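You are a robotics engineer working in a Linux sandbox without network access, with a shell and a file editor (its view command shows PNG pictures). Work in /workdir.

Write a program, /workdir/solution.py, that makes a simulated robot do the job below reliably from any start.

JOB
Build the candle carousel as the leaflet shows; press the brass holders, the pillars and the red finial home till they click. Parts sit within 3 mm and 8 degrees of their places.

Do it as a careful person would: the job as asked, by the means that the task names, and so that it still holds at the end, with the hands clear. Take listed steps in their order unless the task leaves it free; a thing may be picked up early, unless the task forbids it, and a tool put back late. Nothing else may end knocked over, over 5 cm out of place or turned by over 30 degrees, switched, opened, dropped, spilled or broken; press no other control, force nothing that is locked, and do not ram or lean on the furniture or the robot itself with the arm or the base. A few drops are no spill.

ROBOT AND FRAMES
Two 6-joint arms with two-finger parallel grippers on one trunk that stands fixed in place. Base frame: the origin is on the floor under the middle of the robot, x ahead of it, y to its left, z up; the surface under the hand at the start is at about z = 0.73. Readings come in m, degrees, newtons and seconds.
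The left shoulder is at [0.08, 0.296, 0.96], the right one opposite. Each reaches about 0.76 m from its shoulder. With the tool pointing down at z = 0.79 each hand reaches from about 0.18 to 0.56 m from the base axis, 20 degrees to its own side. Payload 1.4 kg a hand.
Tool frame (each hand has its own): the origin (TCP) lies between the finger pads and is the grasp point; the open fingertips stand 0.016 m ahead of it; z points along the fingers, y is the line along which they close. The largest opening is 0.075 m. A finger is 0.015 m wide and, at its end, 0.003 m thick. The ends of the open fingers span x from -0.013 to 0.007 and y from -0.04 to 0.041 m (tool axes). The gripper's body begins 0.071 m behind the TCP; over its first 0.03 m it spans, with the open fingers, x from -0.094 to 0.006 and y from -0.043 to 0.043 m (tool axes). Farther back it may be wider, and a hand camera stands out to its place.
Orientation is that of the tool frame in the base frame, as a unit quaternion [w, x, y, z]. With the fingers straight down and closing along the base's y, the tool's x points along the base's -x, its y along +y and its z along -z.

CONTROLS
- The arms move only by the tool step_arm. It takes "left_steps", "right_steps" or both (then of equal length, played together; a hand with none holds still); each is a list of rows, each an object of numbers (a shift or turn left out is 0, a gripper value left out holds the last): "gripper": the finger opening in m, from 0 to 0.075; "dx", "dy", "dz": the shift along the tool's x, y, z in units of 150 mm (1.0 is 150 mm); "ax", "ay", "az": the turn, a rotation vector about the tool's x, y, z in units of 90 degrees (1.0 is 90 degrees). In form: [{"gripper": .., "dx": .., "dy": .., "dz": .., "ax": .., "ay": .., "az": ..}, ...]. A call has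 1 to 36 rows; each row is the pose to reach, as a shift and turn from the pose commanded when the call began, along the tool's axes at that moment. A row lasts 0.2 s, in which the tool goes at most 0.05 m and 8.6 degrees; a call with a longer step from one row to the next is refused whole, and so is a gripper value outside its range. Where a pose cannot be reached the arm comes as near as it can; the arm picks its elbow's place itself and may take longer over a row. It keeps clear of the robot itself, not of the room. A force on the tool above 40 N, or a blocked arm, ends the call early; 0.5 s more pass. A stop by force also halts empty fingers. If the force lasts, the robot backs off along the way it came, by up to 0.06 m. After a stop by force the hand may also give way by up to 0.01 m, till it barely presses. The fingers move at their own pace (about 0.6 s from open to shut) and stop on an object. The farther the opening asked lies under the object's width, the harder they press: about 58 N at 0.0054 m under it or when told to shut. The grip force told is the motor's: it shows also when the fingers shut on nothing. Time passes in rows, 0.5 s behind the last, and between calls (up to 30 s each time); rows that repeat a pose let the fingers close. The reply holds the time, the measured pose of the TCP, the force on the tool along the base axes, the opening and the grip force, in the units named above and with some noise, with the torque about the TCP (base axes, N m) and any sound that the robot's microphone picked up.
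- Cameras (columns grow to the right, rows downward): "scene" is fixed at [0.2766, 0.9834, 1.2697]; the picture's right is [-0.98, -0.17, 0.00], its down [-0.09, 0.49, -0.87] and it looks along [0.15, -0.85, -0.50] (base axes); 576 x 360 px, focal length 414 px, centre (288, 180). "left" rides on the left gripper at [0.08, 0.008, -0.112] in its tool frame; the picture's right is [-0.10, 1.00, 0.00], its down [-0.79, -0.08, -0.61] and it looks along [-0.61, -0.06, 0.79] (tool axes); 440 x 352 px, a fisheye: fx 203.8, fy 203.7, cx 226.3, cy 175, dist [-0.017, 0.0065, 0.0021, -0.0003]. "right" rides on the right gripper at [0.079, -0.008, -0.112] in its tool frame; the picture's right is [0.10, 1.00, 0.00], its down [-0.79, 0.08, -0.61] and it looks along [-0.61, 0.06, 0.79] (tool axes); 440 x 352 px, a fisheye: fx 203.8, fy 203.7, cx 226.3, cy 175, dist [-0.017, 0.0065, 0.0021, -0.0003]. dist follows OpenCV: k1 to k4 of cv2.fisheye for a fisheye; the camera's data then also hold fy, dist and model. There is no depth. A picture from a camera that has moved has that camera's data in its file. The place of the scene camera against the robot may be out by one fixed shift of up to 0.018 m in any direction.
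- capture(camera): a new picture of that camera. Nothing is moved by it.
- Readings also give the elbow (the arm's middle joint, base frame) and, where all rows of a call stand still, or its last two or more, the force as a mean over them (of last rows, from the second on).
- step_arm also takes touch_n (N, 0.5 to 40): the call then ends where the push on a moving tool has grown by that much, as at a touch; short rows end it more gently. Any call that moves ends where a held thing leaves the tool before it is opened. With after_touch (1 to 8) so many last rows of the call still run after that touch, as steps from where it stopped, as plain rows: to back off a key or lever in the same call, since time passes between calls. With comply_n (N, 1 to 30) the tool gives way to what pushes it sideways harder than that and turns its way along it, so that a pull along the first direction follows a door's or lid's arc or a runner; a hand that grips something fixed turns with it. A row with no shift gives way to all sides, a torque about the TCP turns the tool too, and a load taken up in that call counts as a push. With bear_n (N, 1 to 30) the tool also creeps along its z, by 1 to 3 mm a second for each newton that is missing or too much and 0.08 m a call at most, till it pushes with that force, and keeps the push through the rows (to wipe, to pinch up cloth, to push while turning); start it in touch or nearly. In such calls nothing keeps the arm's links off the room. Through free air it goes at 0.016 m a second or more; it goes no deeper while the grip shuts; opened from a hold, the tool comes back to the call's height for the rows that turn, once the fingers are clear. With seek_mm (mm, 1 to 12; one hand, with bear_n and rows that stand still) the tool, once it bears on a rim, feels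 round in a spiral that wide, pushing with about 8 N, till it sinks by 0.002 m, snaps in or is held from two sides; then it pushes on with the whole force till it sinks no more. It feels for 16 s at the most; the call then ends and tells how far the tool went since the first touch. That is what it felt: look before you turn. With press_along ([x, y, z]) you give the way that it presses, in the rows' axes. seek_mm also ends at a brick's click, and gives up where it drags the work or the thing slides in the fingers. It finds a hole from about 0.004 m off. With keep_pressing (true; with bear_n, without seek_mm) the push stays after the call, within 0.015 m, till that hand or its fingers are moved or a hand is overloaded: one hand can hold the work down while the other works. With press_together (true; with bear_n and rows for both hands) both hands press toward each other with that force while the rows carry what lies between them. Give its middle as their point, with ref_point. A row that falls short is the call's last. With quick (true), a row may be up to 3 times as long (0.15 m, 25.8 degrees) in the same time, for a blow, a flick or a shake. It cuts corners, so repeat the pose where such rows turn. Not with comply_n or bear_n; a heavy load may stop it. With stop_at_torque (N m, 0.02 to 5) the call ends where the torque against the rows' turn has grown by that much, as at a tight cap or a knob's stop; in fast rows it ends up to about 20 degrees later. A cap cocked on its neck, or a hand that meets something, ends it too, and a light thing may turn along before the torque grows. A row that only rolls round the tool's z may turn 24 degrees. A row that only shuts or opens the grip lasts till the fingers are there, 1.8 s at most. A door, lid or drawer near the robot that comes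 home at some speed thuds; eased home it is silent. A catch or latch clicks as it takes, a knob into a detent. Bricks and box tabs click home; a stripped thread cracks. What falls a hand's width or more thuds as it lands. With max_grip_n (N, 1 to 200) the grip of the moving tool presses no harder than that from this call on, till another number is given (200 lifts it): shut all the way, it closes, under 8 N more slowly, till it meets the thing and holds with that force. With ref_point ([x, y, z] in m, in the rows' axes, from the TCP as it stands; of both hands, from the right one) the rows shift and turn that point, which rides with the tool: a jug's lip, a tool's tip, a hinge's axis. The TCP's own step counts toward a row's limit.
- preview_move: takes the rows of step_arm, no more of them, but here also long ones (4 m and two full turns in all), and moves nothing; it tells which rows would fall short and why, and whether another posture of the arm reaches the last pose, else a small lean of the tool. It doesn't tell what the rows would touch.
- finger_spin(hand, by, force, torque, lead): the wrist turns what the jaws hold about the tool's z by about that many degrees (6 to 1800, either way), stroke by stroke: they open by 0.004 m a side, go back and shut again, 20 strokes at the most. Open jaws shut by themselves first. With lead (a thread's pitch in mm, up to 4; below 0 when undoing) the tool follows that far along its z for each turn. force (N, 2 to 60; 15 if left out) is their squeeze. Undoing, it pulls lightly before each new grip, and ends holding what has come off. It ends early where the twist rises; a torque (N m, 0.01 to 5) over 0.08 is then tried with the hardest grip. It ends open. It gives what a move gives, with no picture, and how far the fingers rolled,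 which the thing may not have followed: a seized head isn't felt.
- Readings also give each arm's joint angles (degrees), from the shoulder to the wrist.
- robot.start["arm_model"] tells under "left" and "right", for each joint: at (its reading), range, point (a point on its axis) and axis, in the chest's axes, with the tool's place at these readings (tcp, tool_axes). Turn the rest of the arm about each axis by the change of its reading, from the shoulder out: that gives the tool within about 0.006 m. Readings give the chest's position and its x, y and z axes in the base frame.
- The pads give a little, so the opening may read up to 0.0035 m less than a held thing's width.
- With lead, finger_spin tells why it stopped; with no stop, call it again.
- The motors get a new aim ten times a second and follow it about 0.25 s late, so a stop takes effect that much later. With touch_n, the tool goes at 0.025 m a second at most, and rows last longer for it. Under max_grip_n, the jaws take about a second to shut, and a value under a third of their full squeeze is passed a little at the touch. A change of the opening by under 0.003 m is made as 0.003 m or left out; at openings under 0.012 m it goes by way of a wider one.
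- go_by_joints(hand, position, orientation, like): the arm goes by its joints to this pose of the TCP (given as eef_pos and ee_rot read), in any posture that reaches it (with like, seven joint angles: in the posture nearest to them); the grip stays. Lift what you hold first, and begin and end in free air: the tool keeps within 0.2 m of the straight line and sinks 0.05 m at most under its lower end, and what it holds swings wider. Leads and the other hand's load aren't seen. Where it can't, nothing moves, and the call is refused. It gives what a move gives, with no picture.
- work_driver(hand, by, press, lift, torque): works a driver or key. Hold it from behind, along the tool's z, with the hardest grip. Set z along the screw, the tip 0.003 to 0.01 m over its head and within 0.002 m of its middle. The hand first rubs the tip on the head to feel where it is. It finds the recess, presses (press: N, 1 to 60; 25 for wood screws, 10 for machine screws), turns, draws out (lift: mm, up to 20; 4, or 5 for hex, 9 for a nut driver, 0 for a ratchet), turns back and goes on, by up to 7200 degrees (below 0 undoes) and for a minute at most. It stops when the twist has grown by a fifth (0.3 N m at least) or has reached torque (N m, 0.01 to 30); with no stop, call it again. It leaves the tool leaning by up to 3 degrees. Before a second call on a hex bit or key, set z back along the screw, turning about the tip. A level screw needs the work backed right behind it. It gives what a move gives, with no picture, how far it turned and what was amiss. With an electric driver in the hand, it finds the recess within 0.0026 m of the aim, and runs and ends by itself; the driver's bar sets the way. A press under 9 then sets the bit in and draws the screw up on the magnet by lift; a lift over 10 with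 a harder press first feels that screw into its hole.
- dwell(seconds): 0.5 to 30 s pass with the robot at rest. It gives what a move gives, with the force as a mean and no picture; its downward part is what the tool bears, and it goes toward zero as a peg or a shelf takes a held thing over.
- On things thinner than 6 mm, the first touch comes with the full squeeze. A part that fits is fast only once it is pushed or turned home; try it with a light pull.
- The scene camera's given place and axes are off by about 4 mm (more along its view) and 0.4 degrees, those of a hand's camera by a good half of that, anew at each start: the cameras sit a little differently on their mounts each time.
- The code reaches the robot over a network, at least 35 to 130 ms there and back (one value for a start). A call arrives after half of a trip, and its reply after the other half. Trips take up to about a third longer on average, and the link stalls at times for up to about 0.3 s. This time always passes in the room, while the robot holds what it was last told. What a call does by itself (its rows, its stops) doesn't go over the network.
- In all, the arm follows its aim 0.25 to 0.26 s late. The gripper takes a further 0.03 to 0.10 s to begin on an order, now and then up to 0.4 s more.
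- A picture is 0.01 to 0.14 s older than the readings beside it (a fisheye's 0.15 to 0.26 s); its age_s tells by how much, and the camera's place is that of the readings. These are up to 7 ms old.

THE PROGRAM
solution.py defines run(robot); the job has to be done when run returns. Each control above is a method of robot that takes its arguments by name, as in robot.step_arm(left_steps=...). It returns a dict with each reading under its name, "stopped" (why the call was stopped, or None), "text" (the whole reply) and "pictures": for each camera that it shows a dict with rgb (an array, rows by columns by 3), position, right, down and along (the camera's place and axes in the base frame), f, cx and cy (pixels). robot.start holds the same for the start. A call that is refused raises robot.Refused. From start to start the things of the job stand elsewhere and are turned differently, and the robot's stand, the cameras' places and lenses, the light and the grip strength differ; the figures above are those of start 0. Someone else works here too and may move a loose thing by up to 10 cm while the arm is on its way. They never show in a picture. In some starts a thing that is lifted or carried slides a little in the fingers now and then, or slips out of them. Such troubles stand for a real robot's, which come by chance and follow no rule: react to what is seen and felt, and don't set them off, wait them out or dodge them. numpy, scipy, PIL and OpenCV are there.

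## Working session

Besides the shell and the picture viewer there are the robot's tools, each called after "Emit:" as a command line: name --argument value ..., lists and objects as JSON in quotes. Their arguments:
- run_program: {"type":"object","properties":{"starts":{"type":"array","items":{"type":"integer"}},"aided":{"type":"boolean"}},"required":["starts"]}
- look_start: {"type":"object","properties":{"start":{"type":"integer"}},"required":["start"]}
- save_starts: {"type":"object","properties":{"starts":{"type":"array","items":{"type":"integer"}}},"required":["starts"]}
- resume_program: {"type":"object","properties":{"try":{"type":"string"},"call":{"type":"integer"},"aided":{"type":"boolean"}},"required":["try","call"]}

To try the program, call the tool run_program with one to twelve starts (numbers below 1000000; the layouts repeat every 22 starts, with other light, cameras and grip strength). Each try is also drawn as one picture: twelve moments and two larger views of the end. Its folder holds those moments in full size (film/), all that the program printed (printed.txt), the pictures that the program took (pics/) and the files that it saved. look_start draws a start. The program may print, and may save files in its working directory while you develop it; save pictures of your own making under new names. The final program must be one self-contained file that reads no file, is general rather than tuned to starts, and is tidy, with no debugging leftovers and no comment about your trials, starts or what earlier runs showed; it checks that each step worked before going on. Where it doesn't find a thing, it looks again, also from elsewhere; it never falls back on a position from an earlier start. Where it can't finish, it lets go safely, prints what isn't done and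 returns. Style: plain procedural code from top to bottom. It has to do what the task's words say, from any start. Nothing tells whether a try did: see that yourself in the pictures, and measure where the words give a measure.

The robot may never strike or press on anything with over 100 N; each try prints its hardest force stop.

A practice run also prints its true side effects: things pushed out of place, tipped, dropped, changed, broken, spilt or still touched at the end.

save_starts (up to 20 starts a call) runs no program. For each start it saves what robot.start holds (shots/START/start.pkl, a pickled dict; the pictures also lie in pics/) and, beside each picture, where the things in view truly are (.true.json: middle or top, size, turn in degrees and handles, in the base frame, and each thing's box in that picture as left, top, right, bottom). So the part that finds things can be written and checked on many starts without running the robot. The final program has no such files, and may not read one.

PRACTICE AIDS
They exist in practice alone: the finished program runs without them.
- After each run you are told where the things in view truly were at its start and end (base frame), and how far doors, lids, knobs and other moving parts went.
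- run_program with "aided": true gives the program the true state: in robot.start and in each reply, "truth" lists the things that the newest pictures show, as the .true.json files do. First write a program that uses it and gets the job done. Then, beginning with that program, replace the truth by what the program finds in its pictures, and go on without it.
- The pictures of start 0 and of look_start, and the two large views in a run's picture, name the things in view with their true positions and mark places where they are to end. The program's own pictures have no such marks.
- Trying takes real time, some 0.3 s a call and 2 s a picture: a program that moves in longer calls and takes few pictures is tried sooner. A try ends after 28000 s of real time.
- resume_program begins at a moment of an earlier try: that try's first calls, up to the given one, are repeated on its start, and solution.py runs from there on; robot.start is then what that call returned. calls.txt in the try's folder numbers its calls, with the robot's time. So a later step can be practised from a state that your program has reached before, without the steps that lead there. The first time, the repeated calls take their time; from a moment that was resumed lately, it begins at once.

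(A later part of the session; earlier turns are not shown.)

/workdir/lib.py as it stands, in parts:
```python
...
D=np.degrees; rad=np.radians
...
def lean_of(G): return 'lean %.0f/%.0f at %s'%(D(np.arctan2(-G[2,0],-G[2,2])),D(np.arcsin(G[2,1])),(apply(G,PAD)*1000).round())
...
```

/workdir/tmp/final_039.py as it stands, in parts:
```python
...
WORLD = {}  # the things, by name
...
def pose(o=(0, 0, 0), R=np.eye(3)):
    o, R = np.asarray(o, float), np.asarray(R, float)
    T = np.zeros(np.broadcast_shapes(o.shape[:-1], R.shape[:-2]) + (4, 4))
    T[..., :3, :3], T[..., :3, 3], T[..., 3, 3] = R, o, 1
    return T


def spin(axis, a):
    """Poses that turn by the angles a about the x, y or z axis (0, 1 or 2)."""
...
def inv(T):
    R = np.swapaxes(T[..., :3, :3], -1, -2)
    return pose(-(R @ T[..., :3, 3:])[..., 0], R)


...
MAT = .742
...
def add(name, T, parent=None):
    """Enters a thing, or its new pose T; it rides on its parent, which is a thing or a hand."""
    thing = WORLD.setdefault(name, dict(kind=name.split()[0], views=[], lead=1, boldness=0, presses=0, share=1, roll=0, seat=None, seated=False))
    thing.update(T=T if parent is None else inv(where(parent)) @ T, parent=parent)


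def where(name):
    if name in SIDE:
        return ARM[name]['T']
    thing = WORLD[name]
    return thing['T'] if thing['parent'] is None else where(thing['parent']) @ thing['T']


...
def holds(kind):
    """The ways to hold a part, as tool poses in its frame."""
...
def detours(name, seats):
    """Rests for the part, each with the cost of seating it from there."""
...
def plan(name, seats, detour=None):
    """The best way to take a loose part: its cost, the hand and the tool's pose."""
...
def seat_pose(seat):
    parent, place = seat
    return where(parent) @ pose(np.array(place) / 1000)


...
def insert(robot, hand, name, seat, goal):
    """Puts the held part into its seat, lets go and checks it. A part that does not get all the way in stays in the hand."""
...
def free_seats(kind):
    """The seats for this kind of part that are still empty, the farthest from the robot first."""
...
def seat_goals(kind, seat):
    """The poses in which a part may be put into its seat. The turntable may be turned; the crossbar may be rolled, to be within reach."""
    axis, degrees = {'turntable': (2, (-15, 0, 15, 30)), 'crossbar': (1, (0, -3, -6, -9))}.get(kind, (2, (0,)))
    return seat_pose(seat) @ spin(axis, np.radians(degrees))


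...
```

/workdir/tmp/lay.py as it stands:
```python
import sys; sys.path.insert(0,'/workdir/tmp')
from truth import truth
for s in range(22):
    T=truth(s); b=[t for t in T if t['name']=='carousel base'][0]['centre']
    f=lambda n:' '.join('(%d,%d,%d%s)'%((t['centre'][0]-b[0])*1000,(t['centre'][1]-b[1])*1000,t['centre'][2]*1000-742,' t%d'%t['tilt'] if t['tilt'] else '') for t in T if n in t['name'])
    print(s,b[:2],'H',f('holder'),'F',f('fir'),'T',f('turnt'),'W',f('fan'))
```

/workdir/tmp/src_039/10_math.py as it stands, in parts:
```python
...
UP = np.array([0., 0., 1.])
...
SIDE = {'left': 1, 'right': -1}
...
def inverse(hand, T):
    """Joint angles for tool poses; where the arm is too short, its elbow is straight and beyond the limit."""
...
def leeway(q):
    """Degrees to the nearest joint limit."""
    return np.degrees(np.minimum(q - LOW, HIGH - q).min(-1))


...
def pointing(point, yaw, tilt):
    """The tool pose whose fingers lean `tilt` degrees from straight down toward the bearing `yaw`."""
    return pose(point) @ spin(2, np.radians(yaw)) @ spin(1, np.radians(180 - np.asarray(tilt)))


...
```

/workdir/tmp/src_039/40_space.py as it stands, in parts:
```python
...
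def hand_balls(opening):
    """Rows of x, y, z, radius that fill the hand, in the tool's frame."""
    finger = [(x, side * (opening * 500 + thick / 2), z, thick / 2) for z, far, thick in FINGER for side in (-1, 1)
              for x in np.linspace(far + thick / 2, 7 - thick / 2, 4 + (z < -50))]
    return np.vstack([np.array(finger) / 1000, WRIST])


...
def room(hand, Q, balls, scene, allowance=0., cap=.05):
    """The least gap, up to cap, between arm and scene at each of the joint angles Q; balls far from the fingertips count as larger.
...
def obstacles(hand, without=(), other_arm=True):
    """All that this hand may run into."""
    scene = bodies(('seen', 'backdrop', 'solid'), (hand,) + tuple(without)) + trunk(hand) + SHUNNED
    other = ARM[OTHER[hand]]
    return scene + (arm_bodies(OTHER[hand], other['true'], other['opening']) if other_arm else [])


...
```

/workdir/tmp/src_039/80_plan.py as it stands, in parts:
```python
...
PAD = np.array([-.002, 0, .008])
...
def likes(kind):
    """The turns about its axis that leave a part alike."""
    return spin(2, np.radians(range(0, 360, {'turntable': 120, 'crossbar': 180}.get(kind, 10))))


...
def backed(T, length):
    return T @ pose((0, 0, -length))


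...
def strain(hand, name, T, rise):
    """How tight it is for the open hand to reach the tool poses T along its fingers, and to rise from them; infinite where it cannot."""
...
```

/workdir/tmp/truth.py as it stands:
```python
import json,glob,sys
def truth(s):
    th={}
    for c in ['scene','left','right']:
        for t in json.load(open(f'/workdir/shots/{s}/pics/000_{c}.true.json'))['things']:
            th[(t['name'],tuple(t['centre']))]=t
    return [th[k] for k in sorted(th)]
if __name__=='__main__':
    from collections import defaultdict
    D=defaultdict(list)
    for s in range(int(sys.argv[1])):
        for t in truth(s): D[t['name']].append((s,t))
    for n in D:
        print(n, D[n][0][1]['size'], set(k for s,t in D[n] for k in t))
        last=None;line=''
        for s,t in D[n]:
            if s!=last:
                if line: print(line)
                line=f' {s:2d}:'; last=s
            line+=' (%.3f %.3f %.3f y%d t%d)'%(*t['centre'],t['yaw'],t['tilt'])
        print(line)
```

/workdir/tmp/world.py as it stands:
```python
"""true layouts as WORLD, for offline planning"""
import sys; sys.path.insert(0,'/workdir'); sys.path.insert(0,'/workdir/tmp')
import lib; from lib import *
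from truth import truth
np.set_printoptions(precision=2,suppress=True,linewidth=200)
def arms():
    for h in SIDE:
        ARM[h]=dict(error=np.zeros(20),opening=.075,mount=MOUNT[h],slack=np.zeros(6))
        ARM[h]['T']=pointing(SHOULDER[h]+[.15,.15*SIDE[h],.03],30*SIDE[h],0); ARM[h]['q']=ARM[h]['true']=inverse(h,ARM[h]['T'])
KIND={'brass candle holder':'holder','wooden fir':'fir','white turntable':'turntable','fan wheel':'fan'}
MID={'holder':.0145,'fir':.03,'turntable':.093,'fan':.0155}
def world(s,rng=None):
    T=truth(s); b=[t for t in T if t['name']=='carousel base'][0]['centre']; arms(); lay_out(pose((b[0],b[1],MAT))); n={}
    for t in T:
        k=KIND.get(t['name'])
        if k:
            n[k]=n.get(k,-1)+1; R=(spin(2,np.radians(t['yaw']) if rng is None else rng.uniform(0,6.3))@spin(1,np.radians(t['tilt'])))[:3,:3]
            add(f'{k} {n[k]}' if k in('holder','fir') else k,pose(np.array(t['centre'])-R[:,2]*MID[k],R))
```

```bash
cd /workdir && cat tmp/sim.py; cat src/50_arm.py
```

```text
"""sim.py START [slip chance] [kinds]: offline stand-in (rendered pictures, crude contact) to exercise the logic of solution.py"""
import sys,os,pickle,importlib.util,time; sys.path.insert(0,'/workdir/tmp')
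os.environ['OMP_NUM_THREADS']=os.environ['OPENBLAS_NUM_THREADS']='1'
from world import *; import lib as W
N=int(sys.argv[1]); SLIP=float(sys.argv[2]) if len(sys.argv)>2 else 0; rng=np.random.default_rng(N)
d=f'/workdir/tmp/sim/sim_start{N}'; os.system(f'rm -rf {d}; mkdir -p {d}'); os.chdir(d)
spec=importlib.util.spec_from_file_location('S','/workdir/solution.py'); S=importlib.util.module_from_spec(spec); spec.loader.exec_module(S); S.calibrate=lambda *a:None
S.checkpoint=lambda tag:None; S.flush=lambda i:S.LOG.__setitem__(i,None)
if len(sys.argv)>3:
    b=S.free_seats; S.free_seats=lambda kind: b(kind) if kind in sys.argv[3] else []
world(N%22,rng); TRUE=WORLD
def rest(n,xy,t,h):
    k=TRUE[n]['kind']; R=spin(2,h)@spin(1,rad(t)); m=R[:3,:3]@SHAPES[k][0]['middle']
    z=[z for z,ok in grounds(np.r_[xy,0][None]) if ok[0]] or [TABLE]
    add(n,pose(np.r_[xy-m[:2],z[-1]+resting(k,R[:3,:3])])@R)
def clear(n,gap=.004):
    b=load_balls(TRUE[n]['kind']); X=apply(where(n),b[:,:3])
    return min((distance(x,X)-b[:,3]).min() for x in bodies(('seen','solid'),[n]) if x['colour']!='mat')>gap
def scatter_part(n,xy,r):
    for i in range(300):
        p=xy+rng.normal(0,r+i*.0005,2); k=apply(inv(where('kit')),np.r_[p,0])
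        rest(n,p,rng.choice([t for t in RESTS[TRUE[n]['kind']] if t not in(180,108)][int(TRUE[n]['kind'] in('pillar','candle','turntable')):]),rng.uniform(0,6.3))
        if clear(n) and -.2<k[0]<.1 and abs(k[1])<.38: return
for n in list(TRUE):
    if TRUE[n]['kind'] in('holder','fir','turntable'):
        t=angle(where(n)[:3,2],UP)
        if t>20:
            xy=middle(n)[:2]; t=min(RESTS[TRUE[n]['kind']],key=lambda r:abs(r-t))
            if n=='turntable': xy=apply(where(n),[0,0,.093])[:2]+[0,.063*np.sin(rad(t))]; rest(n,xy,t,-np.pi/2); continue
            rest(n,xy,t,rng.uniform(0,6.3))
for n,xy in(('holder 3',(-120,190)),('finial',(-120,-340))):
    if n not in TRUE: add(n,np.eye(4)); scatter_part(n,in_kit(*xy)[:2,3],.04)
class R:
    class Refused(Exception): pass
    def __init__(s):
        s.start=pickle.load(open(f'/workdir/shots/{N%22}/start.pkl','rb')); s.t=0; s.q={}; s.aim={}; s.open={h:.075 for h in SIDE}; s.held={h:None for h in SIDE}; s.home=set()
        for h in SIDE: s.q[h]=s.aim[h]=read_joints(s.start,h)
        s.off={h:rng.normal(0,.012,6) for h in SIDE}; s.start=dict(s.start,**s.reply()); s.pic=s.start['pictures']
        y,x=np.mgrid[:230,:440]; s.uv=np.column_stack([x.ravel(),y.ravel()])
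    def T(s,h,q=None): return forward(h,(s.q[h] if q is None else q)+s.off[h])
    def reply(s,text='',stopped=None):
        r=dict(time=s.t,text=text,stopped=stopped)
        for h in SIDE:
            q=D(s.q[h]); g=-SIDE[h]; T=forward(h,s.q[h]); ARM[h]['T']=s.T(h)
            r.update({h+'_joint angles':[g*q[0],q[1],0,q[2],q[3],g*q[4]+90,g*q[5]],h+'_eef_pos':T[:3,3],h+'_ee_rot':np.roll(Rotation.from_matrix(T[:3,:3]).as_quat(),1),h+'_opening':s.open[h],h+'_wrist_force':[0,0,0]})
        return r
    def capture(s,camera):
        v=develop(s.pic[camera]); v['T']=s.T(camera)@MOUNT[camera]; eye=v['T'][:3,3]; Dd=rays(v,s.uv); sc=bodies(VISIBLE); best=np.full(len(Dd),np.inf); col=np.tile(MATERIALS['room'][:3],(len(Dd),1))
        for b in sc:
            t=hit(b,eye,Dd); i=np.nonzero(t<best)[0]; best[i]=t[i]; col[i]=MATERIALS[b['colour']][:3]
            Y=apply(inv(b['T']),eye+Dd[i]*t[i,None])
            for x,y,z,r in b['holes']: col[i[(np.hypot(Y[:,0]-x,Y[:,1]-y)<r)&(abs(Y[:,2]-z)<1e-4)],2]-=.9
        g=col[:,2]+np.log(170)-(col[:,0]-col[:,1])/3; im=np.zeros((352,440,3),np.float32)
        im[:230]=(np.exp(np.column_stack([g+col[:,0],g,g-col[:,1]]))-10).reshape(230,440,3)
        return dict(pictures={camera:dict(s.pic[camera],rgb=np.clip(cv2.GaussianBlur(im,(0,0),.6)+rng.normal(0,1.5,im.shape),0,255).astype(np.uint8))})
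    def dwell(s,seconds): s.t+=seconds; return s.reply()
    def preview_move(s,**kw): return s.reply()
    def go_by_joints(s,hand,position,orientation,like): s.aim[hand]=s.q[hand]; return s.reply()
    def seats(s,k): return [x for x in free_seats(k) if x[0]=='base' or TRUE['turntable']['seated']]
    def step_arm(s,quick=False,max_grip_n=None,**kw):
        (h,rows_),=kw.items(); h=h[:-6]; T0=forward(h,s.aim[h]); text=''; ARM[h]['lag']=rad([.43,.53,1.09,1.29,1.1,.91]); sag=rad([0,-.26,-.19,-.07,0,0]); s.t+=.5
        for w in rows_:
            s.t+=.2; s.aim[h]=inverse(h,T0@pose(np.array([w['dx'],w['dy'],w['dz']])*.15,turn(np.array([w['ax'],w['ay'],w['az']])*np.pi/2)))
            lag=friction(h,s.q[h]); q=np.clip(s.q[h],s.aim[h]-sag-lag,s.aim[h]-sag+lag); n=s.held[h]
            if n and not TRUE[n]['seated']:
                k=TRUE[n]['kind']; P0=s.T(h)@TRUE[n]['T']; P=s.T(h,q)@TRUE[n]['T']; entry=GRIPS[k][3]/1000
                for seat in s.seats(k):
                    o=seat_pose(seat)[:3,3]; a,b=P0[:3,3]-o,P[:3,3]-o
                    if norm(a[:2])<.012 and b[2]<entry and -.003<a[2]<entry+.03 and P0[2,2]>.95:
                        inside=a[2]<entry-.001 or norm(a[:2]+(b-a)[:2]*(a[2]-entry)/(a[2]-b[2]+1e-9))<.0017
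                        if k in SNAPS and inside and (s.aim[h]-s.q[h])@(L:=loading(h,s.q[h],o))/(L@L)>12+hash((N,int(o[0]*1e4),int(o[1]*1e4)))%17 and n not in s.home: s.home.add(n); text+='heard: snap\n'
                        z=max(b[2],.003*(k in SNAPS and n not in s.home)) if inside else entry
                        P=pose(o+[0,0,z] if inside else np.r_[P0[:2,3],o[2]+z],P0[:3,:3]); q=inverse(h,P@inv(TRUE[n]['T']))-s.off[h]; break
                else:
                    if P[2,3]>.79 and rng.random()<SLIP*travel(q,s.q[h]):
                        s.held[h]=None; scatter_part(n,P[:2,3],.03); s.aim[h]=s.q[h]; S.say('SIM dropped',n,rel(n)); return s.reply('the held thing left the tool','the held thing left the tool')
            s.q[h]=q; ARM[h]['T']=s.T(h)
            if 'gripper' in w:
                if w['gripper']>0:
                    s.open[h]=w['gripper']
                    if n:
                        s.held[h]=None; P=where(n); k=TRUE[n]['kind']; seat=TRUE[n]['seat'] or min(s.seats(k),key=lambda x:norm(offset(n,x)),default=None)
                        if seat and norm(offset(n,seat)[:2])<.012 and offset(n,seat)[2]<.06:
                            add(n,squared(n,seat,0 if k not in SNAPS else offset(n,seat)[2]),seat[0])
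                            if k not in SNAPS or n in s.home: TRUE[n].update(seat=seat,seated=True)
                        else: rest(n,middle(n)[:2],min(RESTS[k],key=lambda r:abs(r-angle(P[:3,2],UP))),np.arctan2(P[1,2],P[0,2])) if k not in('fan','crossbar','turntable') else add(n,P)
                elif not n:
                    s.open[h]=0
                    for m,t in TRUE.items():
                        if t['kind'] in GRIPS:
                            b=load_balls(t['kind']); X=apply(inv(s.T(h))@where(m),b[:,:3])-PAD
                            if (norm(X*[1,.5,1])<.013).any(): s.held[h]=m; s.open[h]=GRIPS[t['kind']][0]/1000-.001; add(m,where(m),h); break
        return s.reply(text)
S.run(R()); print(N,'truly seated',sum(t['seated'] for t in TRUE.values()))
# ---------------------------------------------------------------- what the arms read, and where they truly are

WIDE = .075
BACKLASH = np.radians([.35, 0, 0, 0, 0, 0])
DRIFT = spread(1.1, .25)
STIFFNESS = np.array([80, 80, 80, 10, 10, 10])
JOINT = np.eye(6)
MOUNT = {'left': pose((.0795, .0077, -.1121), turn(np.radians([-28.45, -31.36, 91.76]))),
         'right': pose((.0795, -.0077, -.1121), turn(np.radians([-30.58, -27.72, 81.08])))}
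# the outline of a fingertip as its camera sees it (mm, y from the finger's inner face)
TIP = np.array([(-31.1, 0, -21.4), (-21.1, 0, -5.4), (-14.2, 0, 3.7), (-8.2, .4, 13.7), (4.8, .8, 18.6), (4.8, 3.8, 16.7),
                (4.8, 5.4, 7.7), (4.8, 7.2, -3.3), (4.8, 11.2, -17.3)]) / 1000


def read_joints(reply, hand):
    """The joint readings, sharpened by the finer reading of the tool's pose."""
    a, s = np.radians(reply[hand + '_joint angles']), -SIDE[hand]
    q = np.array([s * a[0], a[1], a[3], a[4], s * (a[5] - np.pi / 2), s * a[6]])
    read = pose(reply[hand + '_eef_pos'] + ARM[hand]['error'][6:9], Rotation.from_quat(np.roll(reply[hand + '_ee_rot'], -1)).as_matrix())
    weight = np.repeat([1e4, 1.2e3], 3)
    J = np.vstack([jacobian(hand, q, read[:3, 3]) * weight[:, None], np.eye(6) / 6e-4])
    return q + np.linalg.lstsq(J, np.r_[change(forward(hand, q), read) * weight, np.zeros(6)], rcond=None)[0]


def wake(robot):
    """An arm's error has 20 terms: 6 joint offsets, the shoulder's shift (3) and lean (2), 3 for sag and 6 local ones."""
    WORLD.clear()
    TRIED.clear()
    for hand in SIDE:
        sizes = np.r_[np.radians([2, 1.2, 1.2, 2.5, 2.5, 2.5]), .014, .014, .005, .008, .008, .04, .03, .1, np.sqrt(np.diag(DRIFT))]
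        arm = ARM[hand] = dict(error=np.zeros(20), cov=np.diag(sizes ** 2), slack=np.zeros(6), mount=MOUNT[hand], mount_cov=spread(2.5, .001),
                               lag=np.radians([.43, .53, 1.09, 1.29, 1.1, .91]), sag=np.radians([0, -.26, -.19, -.07, 0, 0]), still=True, jolts=0)
        arm['q'] = arm['aim'] = read_joints(robot.start, hand)
    note(robot.start)
    resume(robot)


def error_gain(hand, q, point):
    """How the pose of a point that rides on the tool depends on the terms of the arm's error."""
    T, J, eye = forward(hand, q), jacobian(hand, q, point), np.eye(3)
    sag = J * jacobian(hand, q, apply(T, (-.03, 0, -.12)))[2]
    lean = np.vstack([np.cross(eye, point - shoulder(hand)).T, eye])
    local = np.vstack([np.cross(eye, point - T[:3, 3]).T, eye])
    return np.hstack([J, np.eye(6, 3), lean[:, :2], sag[:, 1:4], np.eye(6, 3), local])


def reckon(hand):
    arm = ARM[hand]
    q = arm['q'] + arm['slack'] + arm['error'][:6]
    T = forward(hand, q)
    arm['T'] = moved(T, error_gain(hand, q, T[:3, 3])[:, 9:] @ arm['error'][9:])
    arm['true'] = inverse(hand, arm['T'])


def note(reply):
    """Takes in a reply. What is known of an arm's local error fades as the arm moves on."""
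    SOUNDS.extend(line for line in reply['text'].splitlines() if line.startswith('heard'))
    for hand, arm in ARM.items():
        q = read_joints(reply, hand)
        keep = np.exp(-max(travel(q, arm['q']) - .0005, 0) / .2)
        fade = np.r_[np.ones(14), np.full(6, keep)]
        arm['error'], arm['cov'] = arm['error'] * fade, arm['cov'] * np.outer(fade, fade)
        arm['cov'][14:, 14:] += (1 - keep ** 2) * DRIFT
        arm['slack'] = np.clip(arm['slack'] - (q - arm['q']), -BACKLASH / 2, BACKLASH / 2)
        arm.update(q=q, opening=reply[hand + '_opening'], force=np.array(reply[hand + '_wrist_force']), angles=list(reply[hand + '_joint angles']))
        reckon(hand)
    return reply


def follow(hand, view):
    """Sets the hand to where its fresh view was taken from."""
    ARM[hand]['error'][14:] += change(where(hand), view['T'] @ inv(ARM[hand]['mount']))
    reckon(hand)


def learn(hand, H, expected, view):
    """Updates the arm's error from a camera pose that was expected and then measured."""
    arm = ARM[hand]
    S = H @ arm['cov'] @ H.T
    gain = arm['cov'] @ H.T @ np.linalg.inv(S)
    arm['error'] = arm['error'] + gain @ change(expected, view['T'])
    arm['cov'] = arm['cov'] - gain @ (S - view['cov']) @ gain.T
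    reckon(hand)
    follow(hand, view)


def calibrate(hand, view):
    """Finds the camera's place on its hand from the outline of the empty fingers."""
    arm, rows = ARM[hand], []
    for side in (-1, 1):
        P = (TIP + [0, arm['opening'] / 2, 0]) * [1, side, 1]
        rows += [np.r_[a + f * (b - a), (a - b) * side] for a, b in zip(P[:-1], P[1:]) for f in (.125, .375, .625, .875)]
    X, tangent = np.split(np.array(rows), 2, 1)
    bare = dict(view, T=arm['mount'])
    for sigma in (4, 2, 1):
        edge = dict(X=X, side=unit(np.cross(X - bare['T'][:3, 3], tangent)), want=np.tile([0, 0, 1.2], (len(X), 1)))
        d, quality, gain = search(bare, edge, sigma)
        x, cov = solve(-twist(gain, X, bare['T']), d, quality, sigma, np.linalg.inv(arm['mount_cov']), change(arm['mount'], bare['T']))
        bare['T'] = moved(bare['T'], x)
    arm['mount'], arm['mount_cov'] = bare['T'], cov + spread(.4, .001)


def hide_hand(view, hand, border):
    T, half, finger = where(hand), ARM[hand]['opening'] / 2, [(16, -4, 3)] + FINGER + [(-75, -94, 26)]
    for side in (-1, 1):
        levels = [[(x, side * (half + y / 1000), z / 1000) for x in (far / 1000, .007) for y in (0, thick)] for z, far, thick in finger]
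        for a, b in zip(levels[:-1], levels[1:]):
            hide(view, apply(T, a + b), border)


def hide_arm(view, hand):
    X, radius = arm_balls(hand, ARM[hand]['true'], WRIST)
    for x, r in zip(X, radius):
        across = np.linalg.svd((x - view['T'][:3, 3])[None])[2][1:]
        if norm(x - view['T'][:3, 3]) > 1.5 * r:
            hide(view, x + (r + .004) * ring(1, 1)[0][:, :2] @ across, 2)


def hide_trunk(view, hand):
    height, width = view['mask'].shape
    y, x = np.mgrid[2:height:4, 2:width:4]
    index = cast(trunk(hand), view['T'][:3, 3], rays(view, np.column_stack([x.ravel(), y.ravel()])))[1]
    view['mask'][cv2.resize(cv2.dilate(np.uint8(index >= 0).reshape(x.shape), np.ones((3, 3))), (width, height)) > 0] = 0


def shoot(robot, hand, bare=False):
    """A picture from where the hand is believed to be, with the robot masked out."""
    if not ARM[hand]['still'] or not ARM[OTHER[hand]]['still']:
        note(robot.dwell(seconds=.5))
        for arm in ARM.values():
            arm['still'] = True
    view = develop(robot.capture(camera=hand)['pictures'][hand])
    if bare:
        calibrate(hand, view)
    view['T'], view['hand'] = where(hand) @ ARM[hand]['mount'], hand
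    hide_hand(view, hand, 2)
    hide_hand(view, OTHER[hand], 1)
    hide_arm(view, OTHER[hand])
    hide_trunk(view, hand)
    return view


def place_view(hand, view, touched=False):
    """Locates a view's camera against the kit; this also corrects the arm's error. After a touch, arm and base may have given way."""
    arm, expected = ARM[hand], view['T']
    H = error_gain(hand, arm['true'], expected[:3, 3])
    arm['cov'][14:, 14:] += spread(2, .5) if touched else spread(.3, .08)
    base = where('base')
    locate(view, H @ arm['cov'] @ H.T, spread((2, 2, .01), (.01, .01, 1)) if touched else spread((.1, .1, .01), (.01, .01, .05)))
    if view['fit'] > .25:
        learn(hand, H, expected, view)
    else:
        view['T'], view['cov'] = expected, H @ arm['cov'] @ H.T
        put('base', base)
    return view


def look(robot, hand, bare=False, touched=False):
    return place_view(hand, shoot(robot, hand, bare), touched)


# ---------------------------------------------------------------- moving

def steps_for(hand, Q, opening=None):
    """The rows of step_arm that lead through the motor aims Q."""
    steps = inv(forward(hand, ARM[hand]['aim'])) @ forward(hand, Q)
    turns = rotvec(steps[:, :3, :3])
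    for i in range(1, len(turns)):
        turns[i] = min(turns[i], turns[i] - 2 * np.pi * unit(turns[i]), key=lambda v: norm(v - turns[i - 1]))
    values = np.hstack([steps[:, :3, 3] / .15, turns / (np.pi / 2)])
    fingers = {} if opening is None else {'gripper': float(opening)}
    return {hand + '_steps': [dict(zip(('dx', 'dy', 'dz', 'ax', 'ay', 'az'), row), **fingers) for row in values.tolist()]}


def preview(robot, hand, Q):
    """What the robot says to these true joint angles as a path."""
    Q = Q[np.unique(np.linspace(0, len(Q) - 1, 30).round().astype(int))] - (ARM[hand]['true'] - ARM[hand]['q'])
    try:
        text = robot.preview_move(**steps_for(hand, np.clip(Q, LOW, HIGH)))['text']
    except robot.Refused:
        return 'fall short'
    if 'fall short' in text or leeway(Q[-1]) <= 0: say('   preview', D(Q[-1]).round(), len(Q), text[:200])  #D
    return text if leeway(Q[-1]) > 0 else text + ' fall short'


def resume(robot):
    """Sets the aims of both arms to where they are; at the start and after a stop they are not known."""
    for hand, arm in ARM.items():
        arm['aim'], arm['still'] = arm['q'], False
        T = forward(hand, arm['aim'])
        try:
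            reply = note(robot.go_by_joints(hand=hand, position=(T[:3, 3] - arm['error'][6:9]).tolist(), like=arm['angles'],
                                            orientation=np.roll(Rotation.from_matrix(T[:3, :3]).as_quat(), 1).tolist()))
            heard(hand, reply)  #D
        except robot.Refused as refusal:
            say('resume refused', refusal)  #D
            continue
        if reply['stopped']:
            arm['aim'] = arm['q']


def command(robot, hand, Q, opening=None, **options):
    """Sends rows of motor aims; tells whether all of them ran."""
    arm, Q = ARM[hand], np.array([confine(hand, q) for q in Q])
    steps = inv(forward(hand, np.vstack([arm['aim'], Q[:-1]]))) @ forward(hand, Q)
    counts = np.maximum(norm(steps[:, :3, 3]) / .13, norm(rotvec(steps[:, :3, :3])) / .41).astype(int) + 1
    Q = np.vstack([np.linspace(a, b, n + 1)[1:] for a, b, n in zip([arm['aim'], *Q], Q, counts)])
    while True:
        turned = norm(rotvec((inv(forward(hand, arm['aim'])) @ forward(hand, Q[:36]))[:, :3, :3]))
        count = max(np.cumprod(turned < 2.3).sum(), 1)
        before = dict(arm)  #D
        try:
            reply = note(robot.step_arm(**steps_for(hand, Q[:count], opening), quick=True, **options))
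        except robot.Refused as refusal:
            say('   REFUSED', refusal)  #D
            return False
        record(hand, before, Q[:count], reply)  #D
        arm['aim'], arm['still'], Q = Q[count - 1], False, Q[count:]
        heard(hand, reply)  #D
        if reply['stopped'] or 'out of reach' in reply['text']:
            arm['jolts'] += 'force' in str(reply['stopped'])
            resume(robot)
            if 'left the tool' in reply['text'] and opening is None:
                grip(robot, hand, 0)
            return False
        if not len(Q):
            return True


def friction(hand, q):
    """By how much each joint trails its aim. At the shoulder this grows with the weight that it bears."""
    weight = np.sin(np.cumsum(q[..., 1:4], -1) - [0, .24, 0]) @ np.radians([1, .61, .2])
    return ARM[hand]['lag'] + np.abs(weight)[..., None] * JOINT[1]


def drive(robot, hand, Q, opening=None):
    """Follows true joint angles row by row. Each aim leads by the joint's friction, which is learned from long moves."""
    arm, ways = ARM[hand], [np.zeros(6)]
    Q = np.asarray(Q) - (arm['true'] - arm['q'] - arm['slack'])
    for step in np.diff(np.vstack([arm['q'] + arm['slack'], Q]), axis=0):
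        ways.append(np.clip(ways[-1] + step / np.radians(.08), -1, 1))
    ways = np.array(ways[1:])
    Q = Q + ways * BACKLASH / 2
    if not command(robot, hand, Q + ways * friction(hand, Q) + arm['sag'], opening):
        return False
    if travel(Q[0], Q[-1]) > .08:
        short = .06 * np.clip(Q[-1] - arm['q'], -.007, .007) * (np.abs(ways[-4:].sum(0)) == 4)
        arm['lag'], arm['sag'] = arm['lag'] + short * ways[-1], arm['sag'] + short * (arm['sag'] != 0)
    return True


def ease(Q, step=.035):
    """Rows along the waypoints Q that start and end gently."""
    s = np.r_[0, np.cumsum(np.maximum(travel(Q[1:], Q[:-1]), np.abs(np.diff(Q, axis=0)).sum(1) * .12) + 1e-9)]
    f = np.linspace(0, 1, int(np.ceil(1.4 * s[-1] / step)) + 3)[1:]
    f = f - .8 * np.sin(2 * np.pi * f) / (2 * np.pi)
    return np.stack([np.interp(f * s[-1], s, column) for column in Q.T], 1)


def go(robot, hand, T, opening=None):
    """Takes the hand to a pose along a free path, if it can a plain one; tells whether there was one.
    A load that has twice stopped the arm is not dragged any farther."""
    goal = inverse(hand, T)
    if ARM[hand]['jolts'] > 1 and laden(hand):
        return False
    for margin, attempts in ((.03, 0), (.02, 0), (.03, 120), (.045, 120), (.018, 200), (.01, 200)) if leeway(goal) > -1 else ():
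        path = route(hand, goal, margin, attempts)
        Q = path and ease(np.array([ARM[hand]['true']] + path))
        if path and 'fall short' not in preview(robot, hand, Q):
            return drive(robot, hand, Q, opening)
    say('no way for', hand, T[:3, 3], 'leeway %.0f' % leeway(goal), 'gaps', room(hand, np.array([ARM[hand]['true'], goal]), own_balls(hand), obstacles(hand)) * 1000)  #D
    return False


def straight(hand, T0, T1, n):
    x = change(T0, T1)
    return inverse(hand, np.array([moved(T0, f * x) for f in np.linspace(0, 1, n + 1)[1:]]))


def glide(robot, hand, T, step=.008, opening=None):
    """Moves the hand along a straight line."""
    Q = straight(hand, where(hand), T, 10)
    return drive(robot, hand, ease(np.vstack([ARM[hand]['true'], Q]), step), opening)


def grip(robot, hand, opening, force=200):
    arm = ARM[hand]
    return command(robot, hand, [arm['q'] + arm['sag']] * (5 if force > 50 else 9), opening, max_grip_n=force)


def nudge(robot, hand, dq):
    """A small step of some joints. For the smallest steps, a short pulse frees the joint from its friction for a moment."""
    arm, way = ARM[hand], np.sign(dq)
    gain, onset, soft = np.array([.53, .55, .5, .45, .5, .5]), np.radians([.19, .06, 0, -.08, .05, 0]), np.radians([.12, .1, .2, .2, .24, .2])
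    dq, lag = dq + (arm['slack'] + way * BACKLASH / 2) * np.abs(way), friction(hand, arm['true'])
    small = np.abs(dq) < np.radians([.5, .4, 0, .6, .6, 0])
    pulse = way * (1.5 * lag + onset + soft * np.log(np.expm1(np.abs(dq * small) / gain / soft) + .01)) + .7 * arm['sag'] * np.abs(way)
    rest, lead = arm['q'] + arm['sag'], dq + way * lag
    command(robot, hand, [rest, rest + np.where(small, pulse, lead), rest + np.where(small, dq, lead)])


def settle(robot, hand, points, targets, tolerance, tries):
    """Nudges points of the tool to their targets until they are within the tolerance along x, y and z.
    Each nudge uses those joints that promise the least miss."""
    for _ in range(tries):
        at = apply(where(hand), points).reshape(-1, 3)
        miss = (targets - at) / tolerance
        if norm(miss).max() < 1:
            return
        J, options = np.array([jacobian(hand, ARM[hand]['true'], x) for x in at]), []
        J, miss = np.vstack([*J[:, :3] / tolerance[:, None], J[0, 3:] / np.radians(3)]), np.r_[miss.ravel(), 0, 0, 0]
        for used in itertools.product((0, 1), repeat=6):
            dq = np.linalg.lstsq(J * used, miss, rcond=None)[0] * used
            doubt = np.minimum(np.radians([.06, .14, .3, .08, .05, .15]) + .2 * np.abs(dq), np.radians([.15, .2, .3, .25, .2, .15]) + .05 * np.abs(dq))
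            barred = not any(used) or leeway(ARM[hand]['q'] + dq) < min(leeway(ARM[hand]['q']), -1)
            options.append((norm(J @ dq - miss) ** 2 + .5 * np.sum((J * doubt * used) ** 2) + 1e3 * barred, dq))
        nudge(robot, hand, min(options, key=lambda option: option[0])[1])
```

```bash
cd /workdir; cat > tmp/t217.py <<'E'
import sys; sys.path.insert(0,'/workdir/tmp')
from world import *
def scene(N):
    world(N%22)
    for n in list(WORLD):
        if n not in('kit','base','crossbar','fan'): del WORLD[n]
    for k in ('holder','pillar','turntable','fir','candle'):
        for i,s in enumerate(free_seats(k)):
            n=k if k=='turntable' else f'{k} {i}'
            add(n,seat_pose(s),s[0]); WORLD[n].update(seat=s,seated=True)
if __name__=='__main__':
    scene(217)
    print(where('crossbar'))
    add('crossbar',pose((.649,-.279,MAT))@spin(2,np.radians(-5)))
    goals=seat_goals('crossbar',free_seats('crossbar')[0])
    H=holds('crossbar'); print(len(H))
    for b in range(0,9):
        WORLD['crossbar']['boldness']=b
        t=time.time(); det=detours('crossbar',goals)
        c,h,T=plan('crossbar',goals,det)
        print(b,c,h,None if h is None else lean_of(inv(where('crossbar'))@T),time.time()-t)
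E
python tmp/t217.py
```

```text
[[ 1.    0.    0.    0.69]
 [ 0.    1.    0.   -0.22]
 [ 0.    0.    1.    0.75]
 [ 0.    0.    0.    1.  ]]
1782
0 inf None None 5.176731586456299
1 inf None None 6.040940999984741
2 inf None None 6.91397500038147
3 inf None None 9.843433618545532
4 inf None None 10.907766580581665
5 inf None None 11.33717966079712
6 12.14017341579247 right lean 0/18 at [-1. 26.  9.] 12.073848724365234
7 12.14939928649406 right lean 0/18 at [-1. 26.  9.] 13.461194038391113
8 11.884187013181304 right lean 0/18 at [-1. 26.  9.] 12.458832263946533
```

```bash
cd /workdir && nproc && python tmp/lay.py 2>/dev/null | cut -c1-120 | head -30; cat > tmp/t217b.py <<'E'
import sys,os; os.environ['OMP_NUM_THREADS']=os.environ['OPENBLAS_NUM_THREADS']='1'; sys.path.insert(0,'/workdir/tmp')
from t217 import *
def H(places,alongs,acrosses,lesses):
    keys=[(y,al,ac,le) for y in places for al in alongs for ac in acrosses for le in lesses(ac)]
    return keys,np.array([pose((0,y/1000,.005))@spin(1,np.radians(ac))@pointing(np.zeros(3),90,al)@pose(-PAD-UP*le) for y,al,ac,le in keys])
AC=(0,12,-12,18,-18,22,-22,25,-25,28,-28,31,-31)
old=H((-68,-26,0,18,26,68),range(-32,49,8),AC,lambda ac:(.002,.004,.0065)[:2 if ac else 3])
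new=H((-68,-47,-26,0,18,26,47,68),range(-32,49,8),AC,lambda ac:(.002,.004,.0065,.009)[:4 if ac else 3])
def first(keys,G,show=False):
    for b in range(7):
        WORLD['crossbar']['boldness']=b
        best=(np.inf,)
        for hand in SIDE:
            c=strain(hand,'crossbar',where('crossbar')@likes('crossbar')@G[:,None],.04).min(1)
            if show:
                for i in np.argsort(c)[:6]:
                    if np.isfinite(c[i]): print('   ',b,hand,keys[i],round(c[i],1))
            if c.min()<best[0]: best=(c.min(),hand,keys[c.argmin()])
        if np.isfinite(best[0]) and not show: return b,best
    return 9,None
if __name__=='__main__':
    scene(217); add('crossbar',pose((.649,-.279,MAT))@spin(2,np.radians(-5)))
    first(*old,True); print(); first(*new,True)
E
python tmp/t217b.py
```

```text
2
0 [0.475, 0.17] H (-201,339,1 t42) (-188,76,14) (-184,129,14) F (-176,-398,30) (-176,-135,30) (-20,-192,30) T (43,-449,7
1 [0.525, 0.07] H (-179,195,14) (-121,398,14) (-54,287,14) F (-153,-409,18) (-148,-88,30) (-11,-265,11 t101) T (50,-452,
2 [0.525, 0.07] H (-217,243,2 t105) (-162,-75,14) (-146,119,14) F (-199,-263,18) (-28,-187,30) (-25,-143,30) T (25,-330,
3 [0.575, 0.12] H (-182,144,14) (-170,92,14) (-93,429,2 t105) F (-184,-234,30) (-146,28,30) (-101,-162,30) T (25,-329,95
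4 [0.425, 0.17] H (-201,212,1 t42) (-176,373,14) (-84,435,2 t107) F (-182,-52,30) (-96,-279,30) (-77,-110,12 t101) T (49
5 [0.575, 0.02] H (-179,283,14) (-168,211,14) (-106,236,13 t42) F (-188,-313,30) (-151,-57,30) (-19,-213,13 t90) T (25,-
6 [0.475, 0.07] H (-181,101,14) (-175,397,14) (-95,268,14) F (-197,-267,18) (-189,-96,30) (-19,-247,30) T (25,-330,95) W
7 [0.425, 0.07] H (-219,386,2 t106) (-160,119,14) (-96,255,14) F (-180,-66,30) (-142,-2,30) (-107,-293,30) T (95,-455,70
8 [0.575, 0.07] H (-163,334,13 t42) (-54,163,14) (-2,195,14) F (-168,-108,30) (-104,-317,30) (-98,-156,30) T (25,-330,95
9 [0.475, 0.17] H (-217,15,2 t104) (-186,186,14) (-103,340,14) F (-181,-299,30) (-136,-86,30) (-62,-367,30) T (95,-399,9
10 [0.525, 0.02] H (-186,81,14) (-172,207,13 t42) (-99,325,13 t42) F (-184,-365,30) (-179,21,30) (-8,-258,11 t101) T (25
11 [0.425, 0.17] H (-184,348,14) (-159,411,1 t42) (-98,353,14) F (-184,-64,30) (-145,99,30) (-42,-229,30) T (84,-408,81)
12 [0.525, 0.17] H (-202,332,1 t42) (-107,234,13 t42) (-72,397,14) F (-141,-51,30) (-67,-320,30) (15,-279,30) T (29,-455
13 [0.525, 0.07] H (-218,308,2 t104) (-186,64,14) (-170,188,14) F (-182,-142,30) (-98,-275,30) (-35,-141,30) T (25,-330,
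14 [0.525, 0.02] H (-219,166,2 t104) (-162,117,14) (-92,364,14) F (-145,5,30) (-108,-160,30) (-79,-329,30) T (28,-454,70
15 [0.525, 0.12] H (-202,179,1 t42) (-184,399,14) (-165,114,14) F (-178,-136,30) (-25,-231,30) (-12,-188,30) T (39,-408,
16 [0.475, 0.17] H (-202,201,1 t42) (-137,391,14) (-67,424,2 t105) F (-189,-349,30) (-182,-236,30) (-43,-229,30) T (25,-
17 [0.525, 0.12] H (-173,399,14) (-163,331,13 t42) (-160,70,14) F (-150,-395,30) (-85,-387,30) (-23,-198,30) T (79,-461,
18 [0.525, 0.12] H (-224,165,2 t110) (-172,331,14) (-84,227,14) F (-161,-117,30) (-143,-60,30) (-26,-224,30) T (31,-425,
19 [0.575, 0.02] H (-221,170,2 t107) (-214,325,2 t104) (-165,273,13 t42) F (-185,-83,30) (-161,-8,30) (-97,-198,30) T (9
20 [0.525, 0.07] H (-186,291,14) (-165,129,14) (-76,413,1 t42) F (-200,-135,18) (-151,9,30) (-103,-138,30) T (25,-330,95
21 [0.475, 0.07] H (-106,260,13 t42) (-103,337,13 t42) (-53,431,2 t104) F (-185,-89,30) (-176,-396,30) (-152,-37,30) T (
    6 right (-26, 0, 18, 0.004) 4.0
    6 right (-68, 0, 18, 0.004) 4.2
    6 right (18, 0, -18, 0.004) 4.9
    6 right (26, 0, -18, 0.004) 5.7

    1 right (-26, 0, 18, 0.009) 3.5
    1 right (-47, 0, 18, 0.009) 3.6
    1 right (-68, 0, 18, 0.009) 3.7
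    1 right (18, 0, -18, 0.009) 4.5
    1 right (26, 0, -18, 0.009) 5.7
    2 right (-26, 0, 18, 0.009) 1.4
    2 right (-47, 0, 18, 0.009) 1.5
    2 right (-68, 0, 18, 0.009) 1.6
    2 right (-47, -8, 18, 0.009) 1.8
    2 right (-68, -8, 18, 0.009) 1.8
    2 right (18, 0, -18, 0.009) 2.3
    3 right (-26, 0, 18, 0.009) 0.8
    3 right (-47, 0, 18, 0.009) 0.9
    3 right (-47, -8, 18, 0.009) 1.0
    3 right (-68, -8, 18, 0.009) 1.0
    3 right (-68, 0, 18, 0.009) 1.1
    3 right (-47, -16, 18, 0.009) 1.2
    4 right (-26, 0, 18, 0.009) 0.6
    4 right (-47, -8, 18, 0.009) 0.7
    4 right (-47, 0, 18, 0.009) 0.7
    4 right (-26, 0, 22, 0.009) 0.8
    4 right (-47, 0, 22, 0.009) 0.8
    4 right (-68, -8, 18, 0.009) 0.8
    5 right (-26, 0, 22, 0.009) 0.5
    5 right (-26, 0, 18, 0.009) 0.5
    5 right (-47, 0, 22, 0.009) 0.5
    5 right (-68, 0, 22, 0.009) 0.6
    5 right (-47, -8, 18, 0.009) 0.6
    5 right (-47, -8, 22, 0.009) 0.6
    6 right (-26, 0, 22, 0.009) 0.4
    6 right (-47, 0, 22, 0.009) 0.4
    6 right (-47, -8, 22, 0.009) 0.4
    6 right (-68, 0, 22, 0.009) 0.4
    6 right (-68, -8, 22, 0.009) 0.4
    6 right (-26, 0, 18, 0.009) 0.5
```

```bash
cd /workdir && for r in 030 031 032 033 034; do for d in runs/${r}_*; do n=$(grep -c "left the tool" $d/trace.txt); p=$(grep -c "no plan" $d/trace.txt); if [ $n -gt 0 -o $p -gt 0 ]; then echo "$d slips $n noplan $p : $(grep -A6 'left the tool' $d/trace.txt | grep -o 'put away [a-z]*\|LOST [a-z]*' | sort -u | tr '\n' ';') | $(grep -o 'no plan [a-z]*' $d/trace.txt | sort | uniq -c | tr -s ' ' | tr '\n' ';') | $(tail -1 $d/printed.txt | cut -c1-16)"; fi; done; done; for d in runs/03[569]_*; do echo -n "${d#runs/}:$(( ($(grep -c go_by_joints $d/calls.txt)-2)/2 )) "; done
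```

```text
runs/030_start69 slips 1 noplan 0 : LOST crossbar;put away crossbar; |  | seated 17 of 17;
runs/030_start70 slips 1 noplan 1 : LOST holder;put away holder; |  1 no plan holder; | seated 17 of 17;
runs/030_start75 slips 1 noplan 0 : LOST holder;put away holder; |  | seated 17 of 17;
runs/030_start82 slips 0 noplan 2 :  |  2 no plan crossbar; | seated 14 of 17;
runs/030_start87 slips 0 noplan 12 :  |  12 no plan crossbar; | seated 14 of 17;
runs/031_start108 slips 0 noplan 2 :  |  2 no plan finial; | seated 17 of 17;
runs/031_start93 slips 1 noplan 1 :  |  1 no plan holder; | seated 17 of 17;
runs/031_start94 slips 2 noplan 0 : LOST crossbar;LOST holder;put away crossbar;put away holder; |  | seated 17 of 17;
runs/032_start121 slips 3 noplan 0 : LOST turntable; |  | seated 6 of 17; 
runs/032_start129 slips 1 noplan 0 : LOST holder;put away holder; |  | seated 17 of 17;
runs/033_start140 slips 0 noplan 1 :  |  1 no plan holder; | seated 17 of 17;
runs/033_start151 slips 0 noplan 1 :  |  1 no plan holder; | seated 17 of 17;
runs/033_start152 slips 0 noplan 3 :  |  2 no plan finial; 1 no plan holder; | seated 17 of 17;
runs/034_start172 slips 0 noplan 6 :  |  6 no plan candle; | seated 13 of 17;
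035_start176:0 035_start177:0 035_start178:0 035_start179:0 035_start180:0 035_start181:0 035_start182:0 035_start183:1 035_start184:0 035_start185:6 035_start186:0 035_start187:0 036_start188:0 036_start189:0 036_start190:0 036_start191:0 036_start192:0 036_start193:0 036_start194:2 036_start195:0 036_start196:0 036_start197:0 036_start201:0 036_start206:1 039_start207:0 039_start208:1 039_start209:0 039_start210:0 039_start211:0 039_start212:0 039_start213:1 039_start214:0 039_start215:0 039_start216:0 039_start217:2 039_start218:0 
```

```bash
cd /workdir && grep -n "LOW\b.*=\|def leeway" -A6 src/10_math.py | head -50; cat > tmp/t217c.py <<'E'
from t217b import *
scene(217); add('crossbar',pose((.649,-.279,MAT))@spin(2,np.radians(-5)))
for ac in (0,6,12,15,18,22):
  for y in (-68,-26):
    k,G=H((y,),(0,),(ac,),lambda a:(.004,)); T=(where('crossbar')@likes('crossbar')@G[0])[1]
    Q=inverse('right',np.array([T,backed(T,.02),backed(T,.05),pose(UP*.02)@T,pose(UP*.04)@T]))
    print(ac,y,T[:3,2].round(2),leeway(Q).round(0),D(Q[0]).round(0),(room('right',Q,hand_balls(.0315),obstacles('right',['crossbar'],False),.001,.015)*1000).round(1))
E
cd tmp && python t217c.py
```

```text
100:LOW = np.radians([-120, -80, 30, -85, -84, -114])
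101-HIGH = np.radians([120, 112, 165, 85, 84, 114])
102-SPARE = np.radians([5, 4, 5, 2, 3, 3])  # how far beyond these limits a motor may still be aimed
103-LINKS = [(0, 0, 0), (.02, 0, 0), (0, 0, .264), (-.06, 0, .245), (0, 0, .074), (0, 0, 0)]
104-AXES = [2, 1, 1, 1, 0, 2]
105-TCP = np.array([.044, 0, .1663])
106-
--
148:def leeway(q):
149-    """Degrees to the nearest joint limit."""
150-    return np.degrees(np.minimum(q - LOW, HIGH - q).min(-1))
151-
152-
153-def confine(hand, q):
154-    """The joint angles within the motors' range that come nearest to the pose at q, above all in height."""
0 -68 [-0. -0. -1.] [-16. -16. -16. -16. -16.] [  5.  86.  14.  80.   0. 100.] [-3.1  0.8 15.   0.8 15. ]
0 -26 [-0. -0. -1.] [-16. -16. -16. -16. -16.] [ 0. 86. 14. 80.  0. 95.] [-2.7  9.  15.   9.  15. ]
6 -68 [ 0.1  -0.01 -0.99] [-16. -16. -16. -16. -16.] [  5.  86.  14.  74.   1. 100.] [-8.3  1.7 15.   1.6 15. ]
6 -26 [ 0.1  -0.01 -0.99] [-16. -16. -16. -16. -16.] [ 1. 86. 14. 74.  1. 96.] [-2.7 12.7 15.  12.4 15. ]
12 -68 [ 0.21 -0.02 -0.98] [-16. -16. -16. -16. -16.] [  5.  86.  14.  68.   2. 100.] [-3.  13.6 15.  13.6 15. ]
12 -26 [ 0.21 -0.02 -0.98] [-16.  -6.  -1. -16. -16.] [ 1. 86. 14. 68.  1. 96.] [-2.6 13.3 15.  13.  15. ]
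15 -68 [ 0.26 -0.02 -0.97] [ 2.  6. 10. -0. -5.] [  5.  78.  32.  56.   3. 100.] [-3.4 15.  15.  15.  15. ]
15 -26 [ 0.26 -0.02 -0.97] [ 9. 13. 16.  8.  5.] [ 1. 74. 39. 52.  2. 96.] [-3.4 12.6 15.  12.7 15. ]
18 -68 [ 0.31 -0.03 -0.95] [14. 14. 14. 14. 12.] [  6.  72.  45.  46.   3. 100.] [-4.2 14.4 15.  15.  15. ]
18 -26 [ 0.31 -0.03 -0.95] [18. 18. 18. 18. 17.] [ 1. 69. 50. 43.  2. 96.] [-4.2 11.5 15.  11.9 15. ]
22 -68 [ 0.37 -0.03 -0.93] [14. 14. 14. 14. 14.] [  6.  67.  57.  35.   4. 100.] [-5.3 12.1 15.  14.7 15. ]
22 -26 [ 0.37 -0.03 -0.93] [18. 18. 18. 18. 18.] [ 1. 65. 60. 33.  2. 96.] [-5.3 10.1 15.  10.6 15. ]
```

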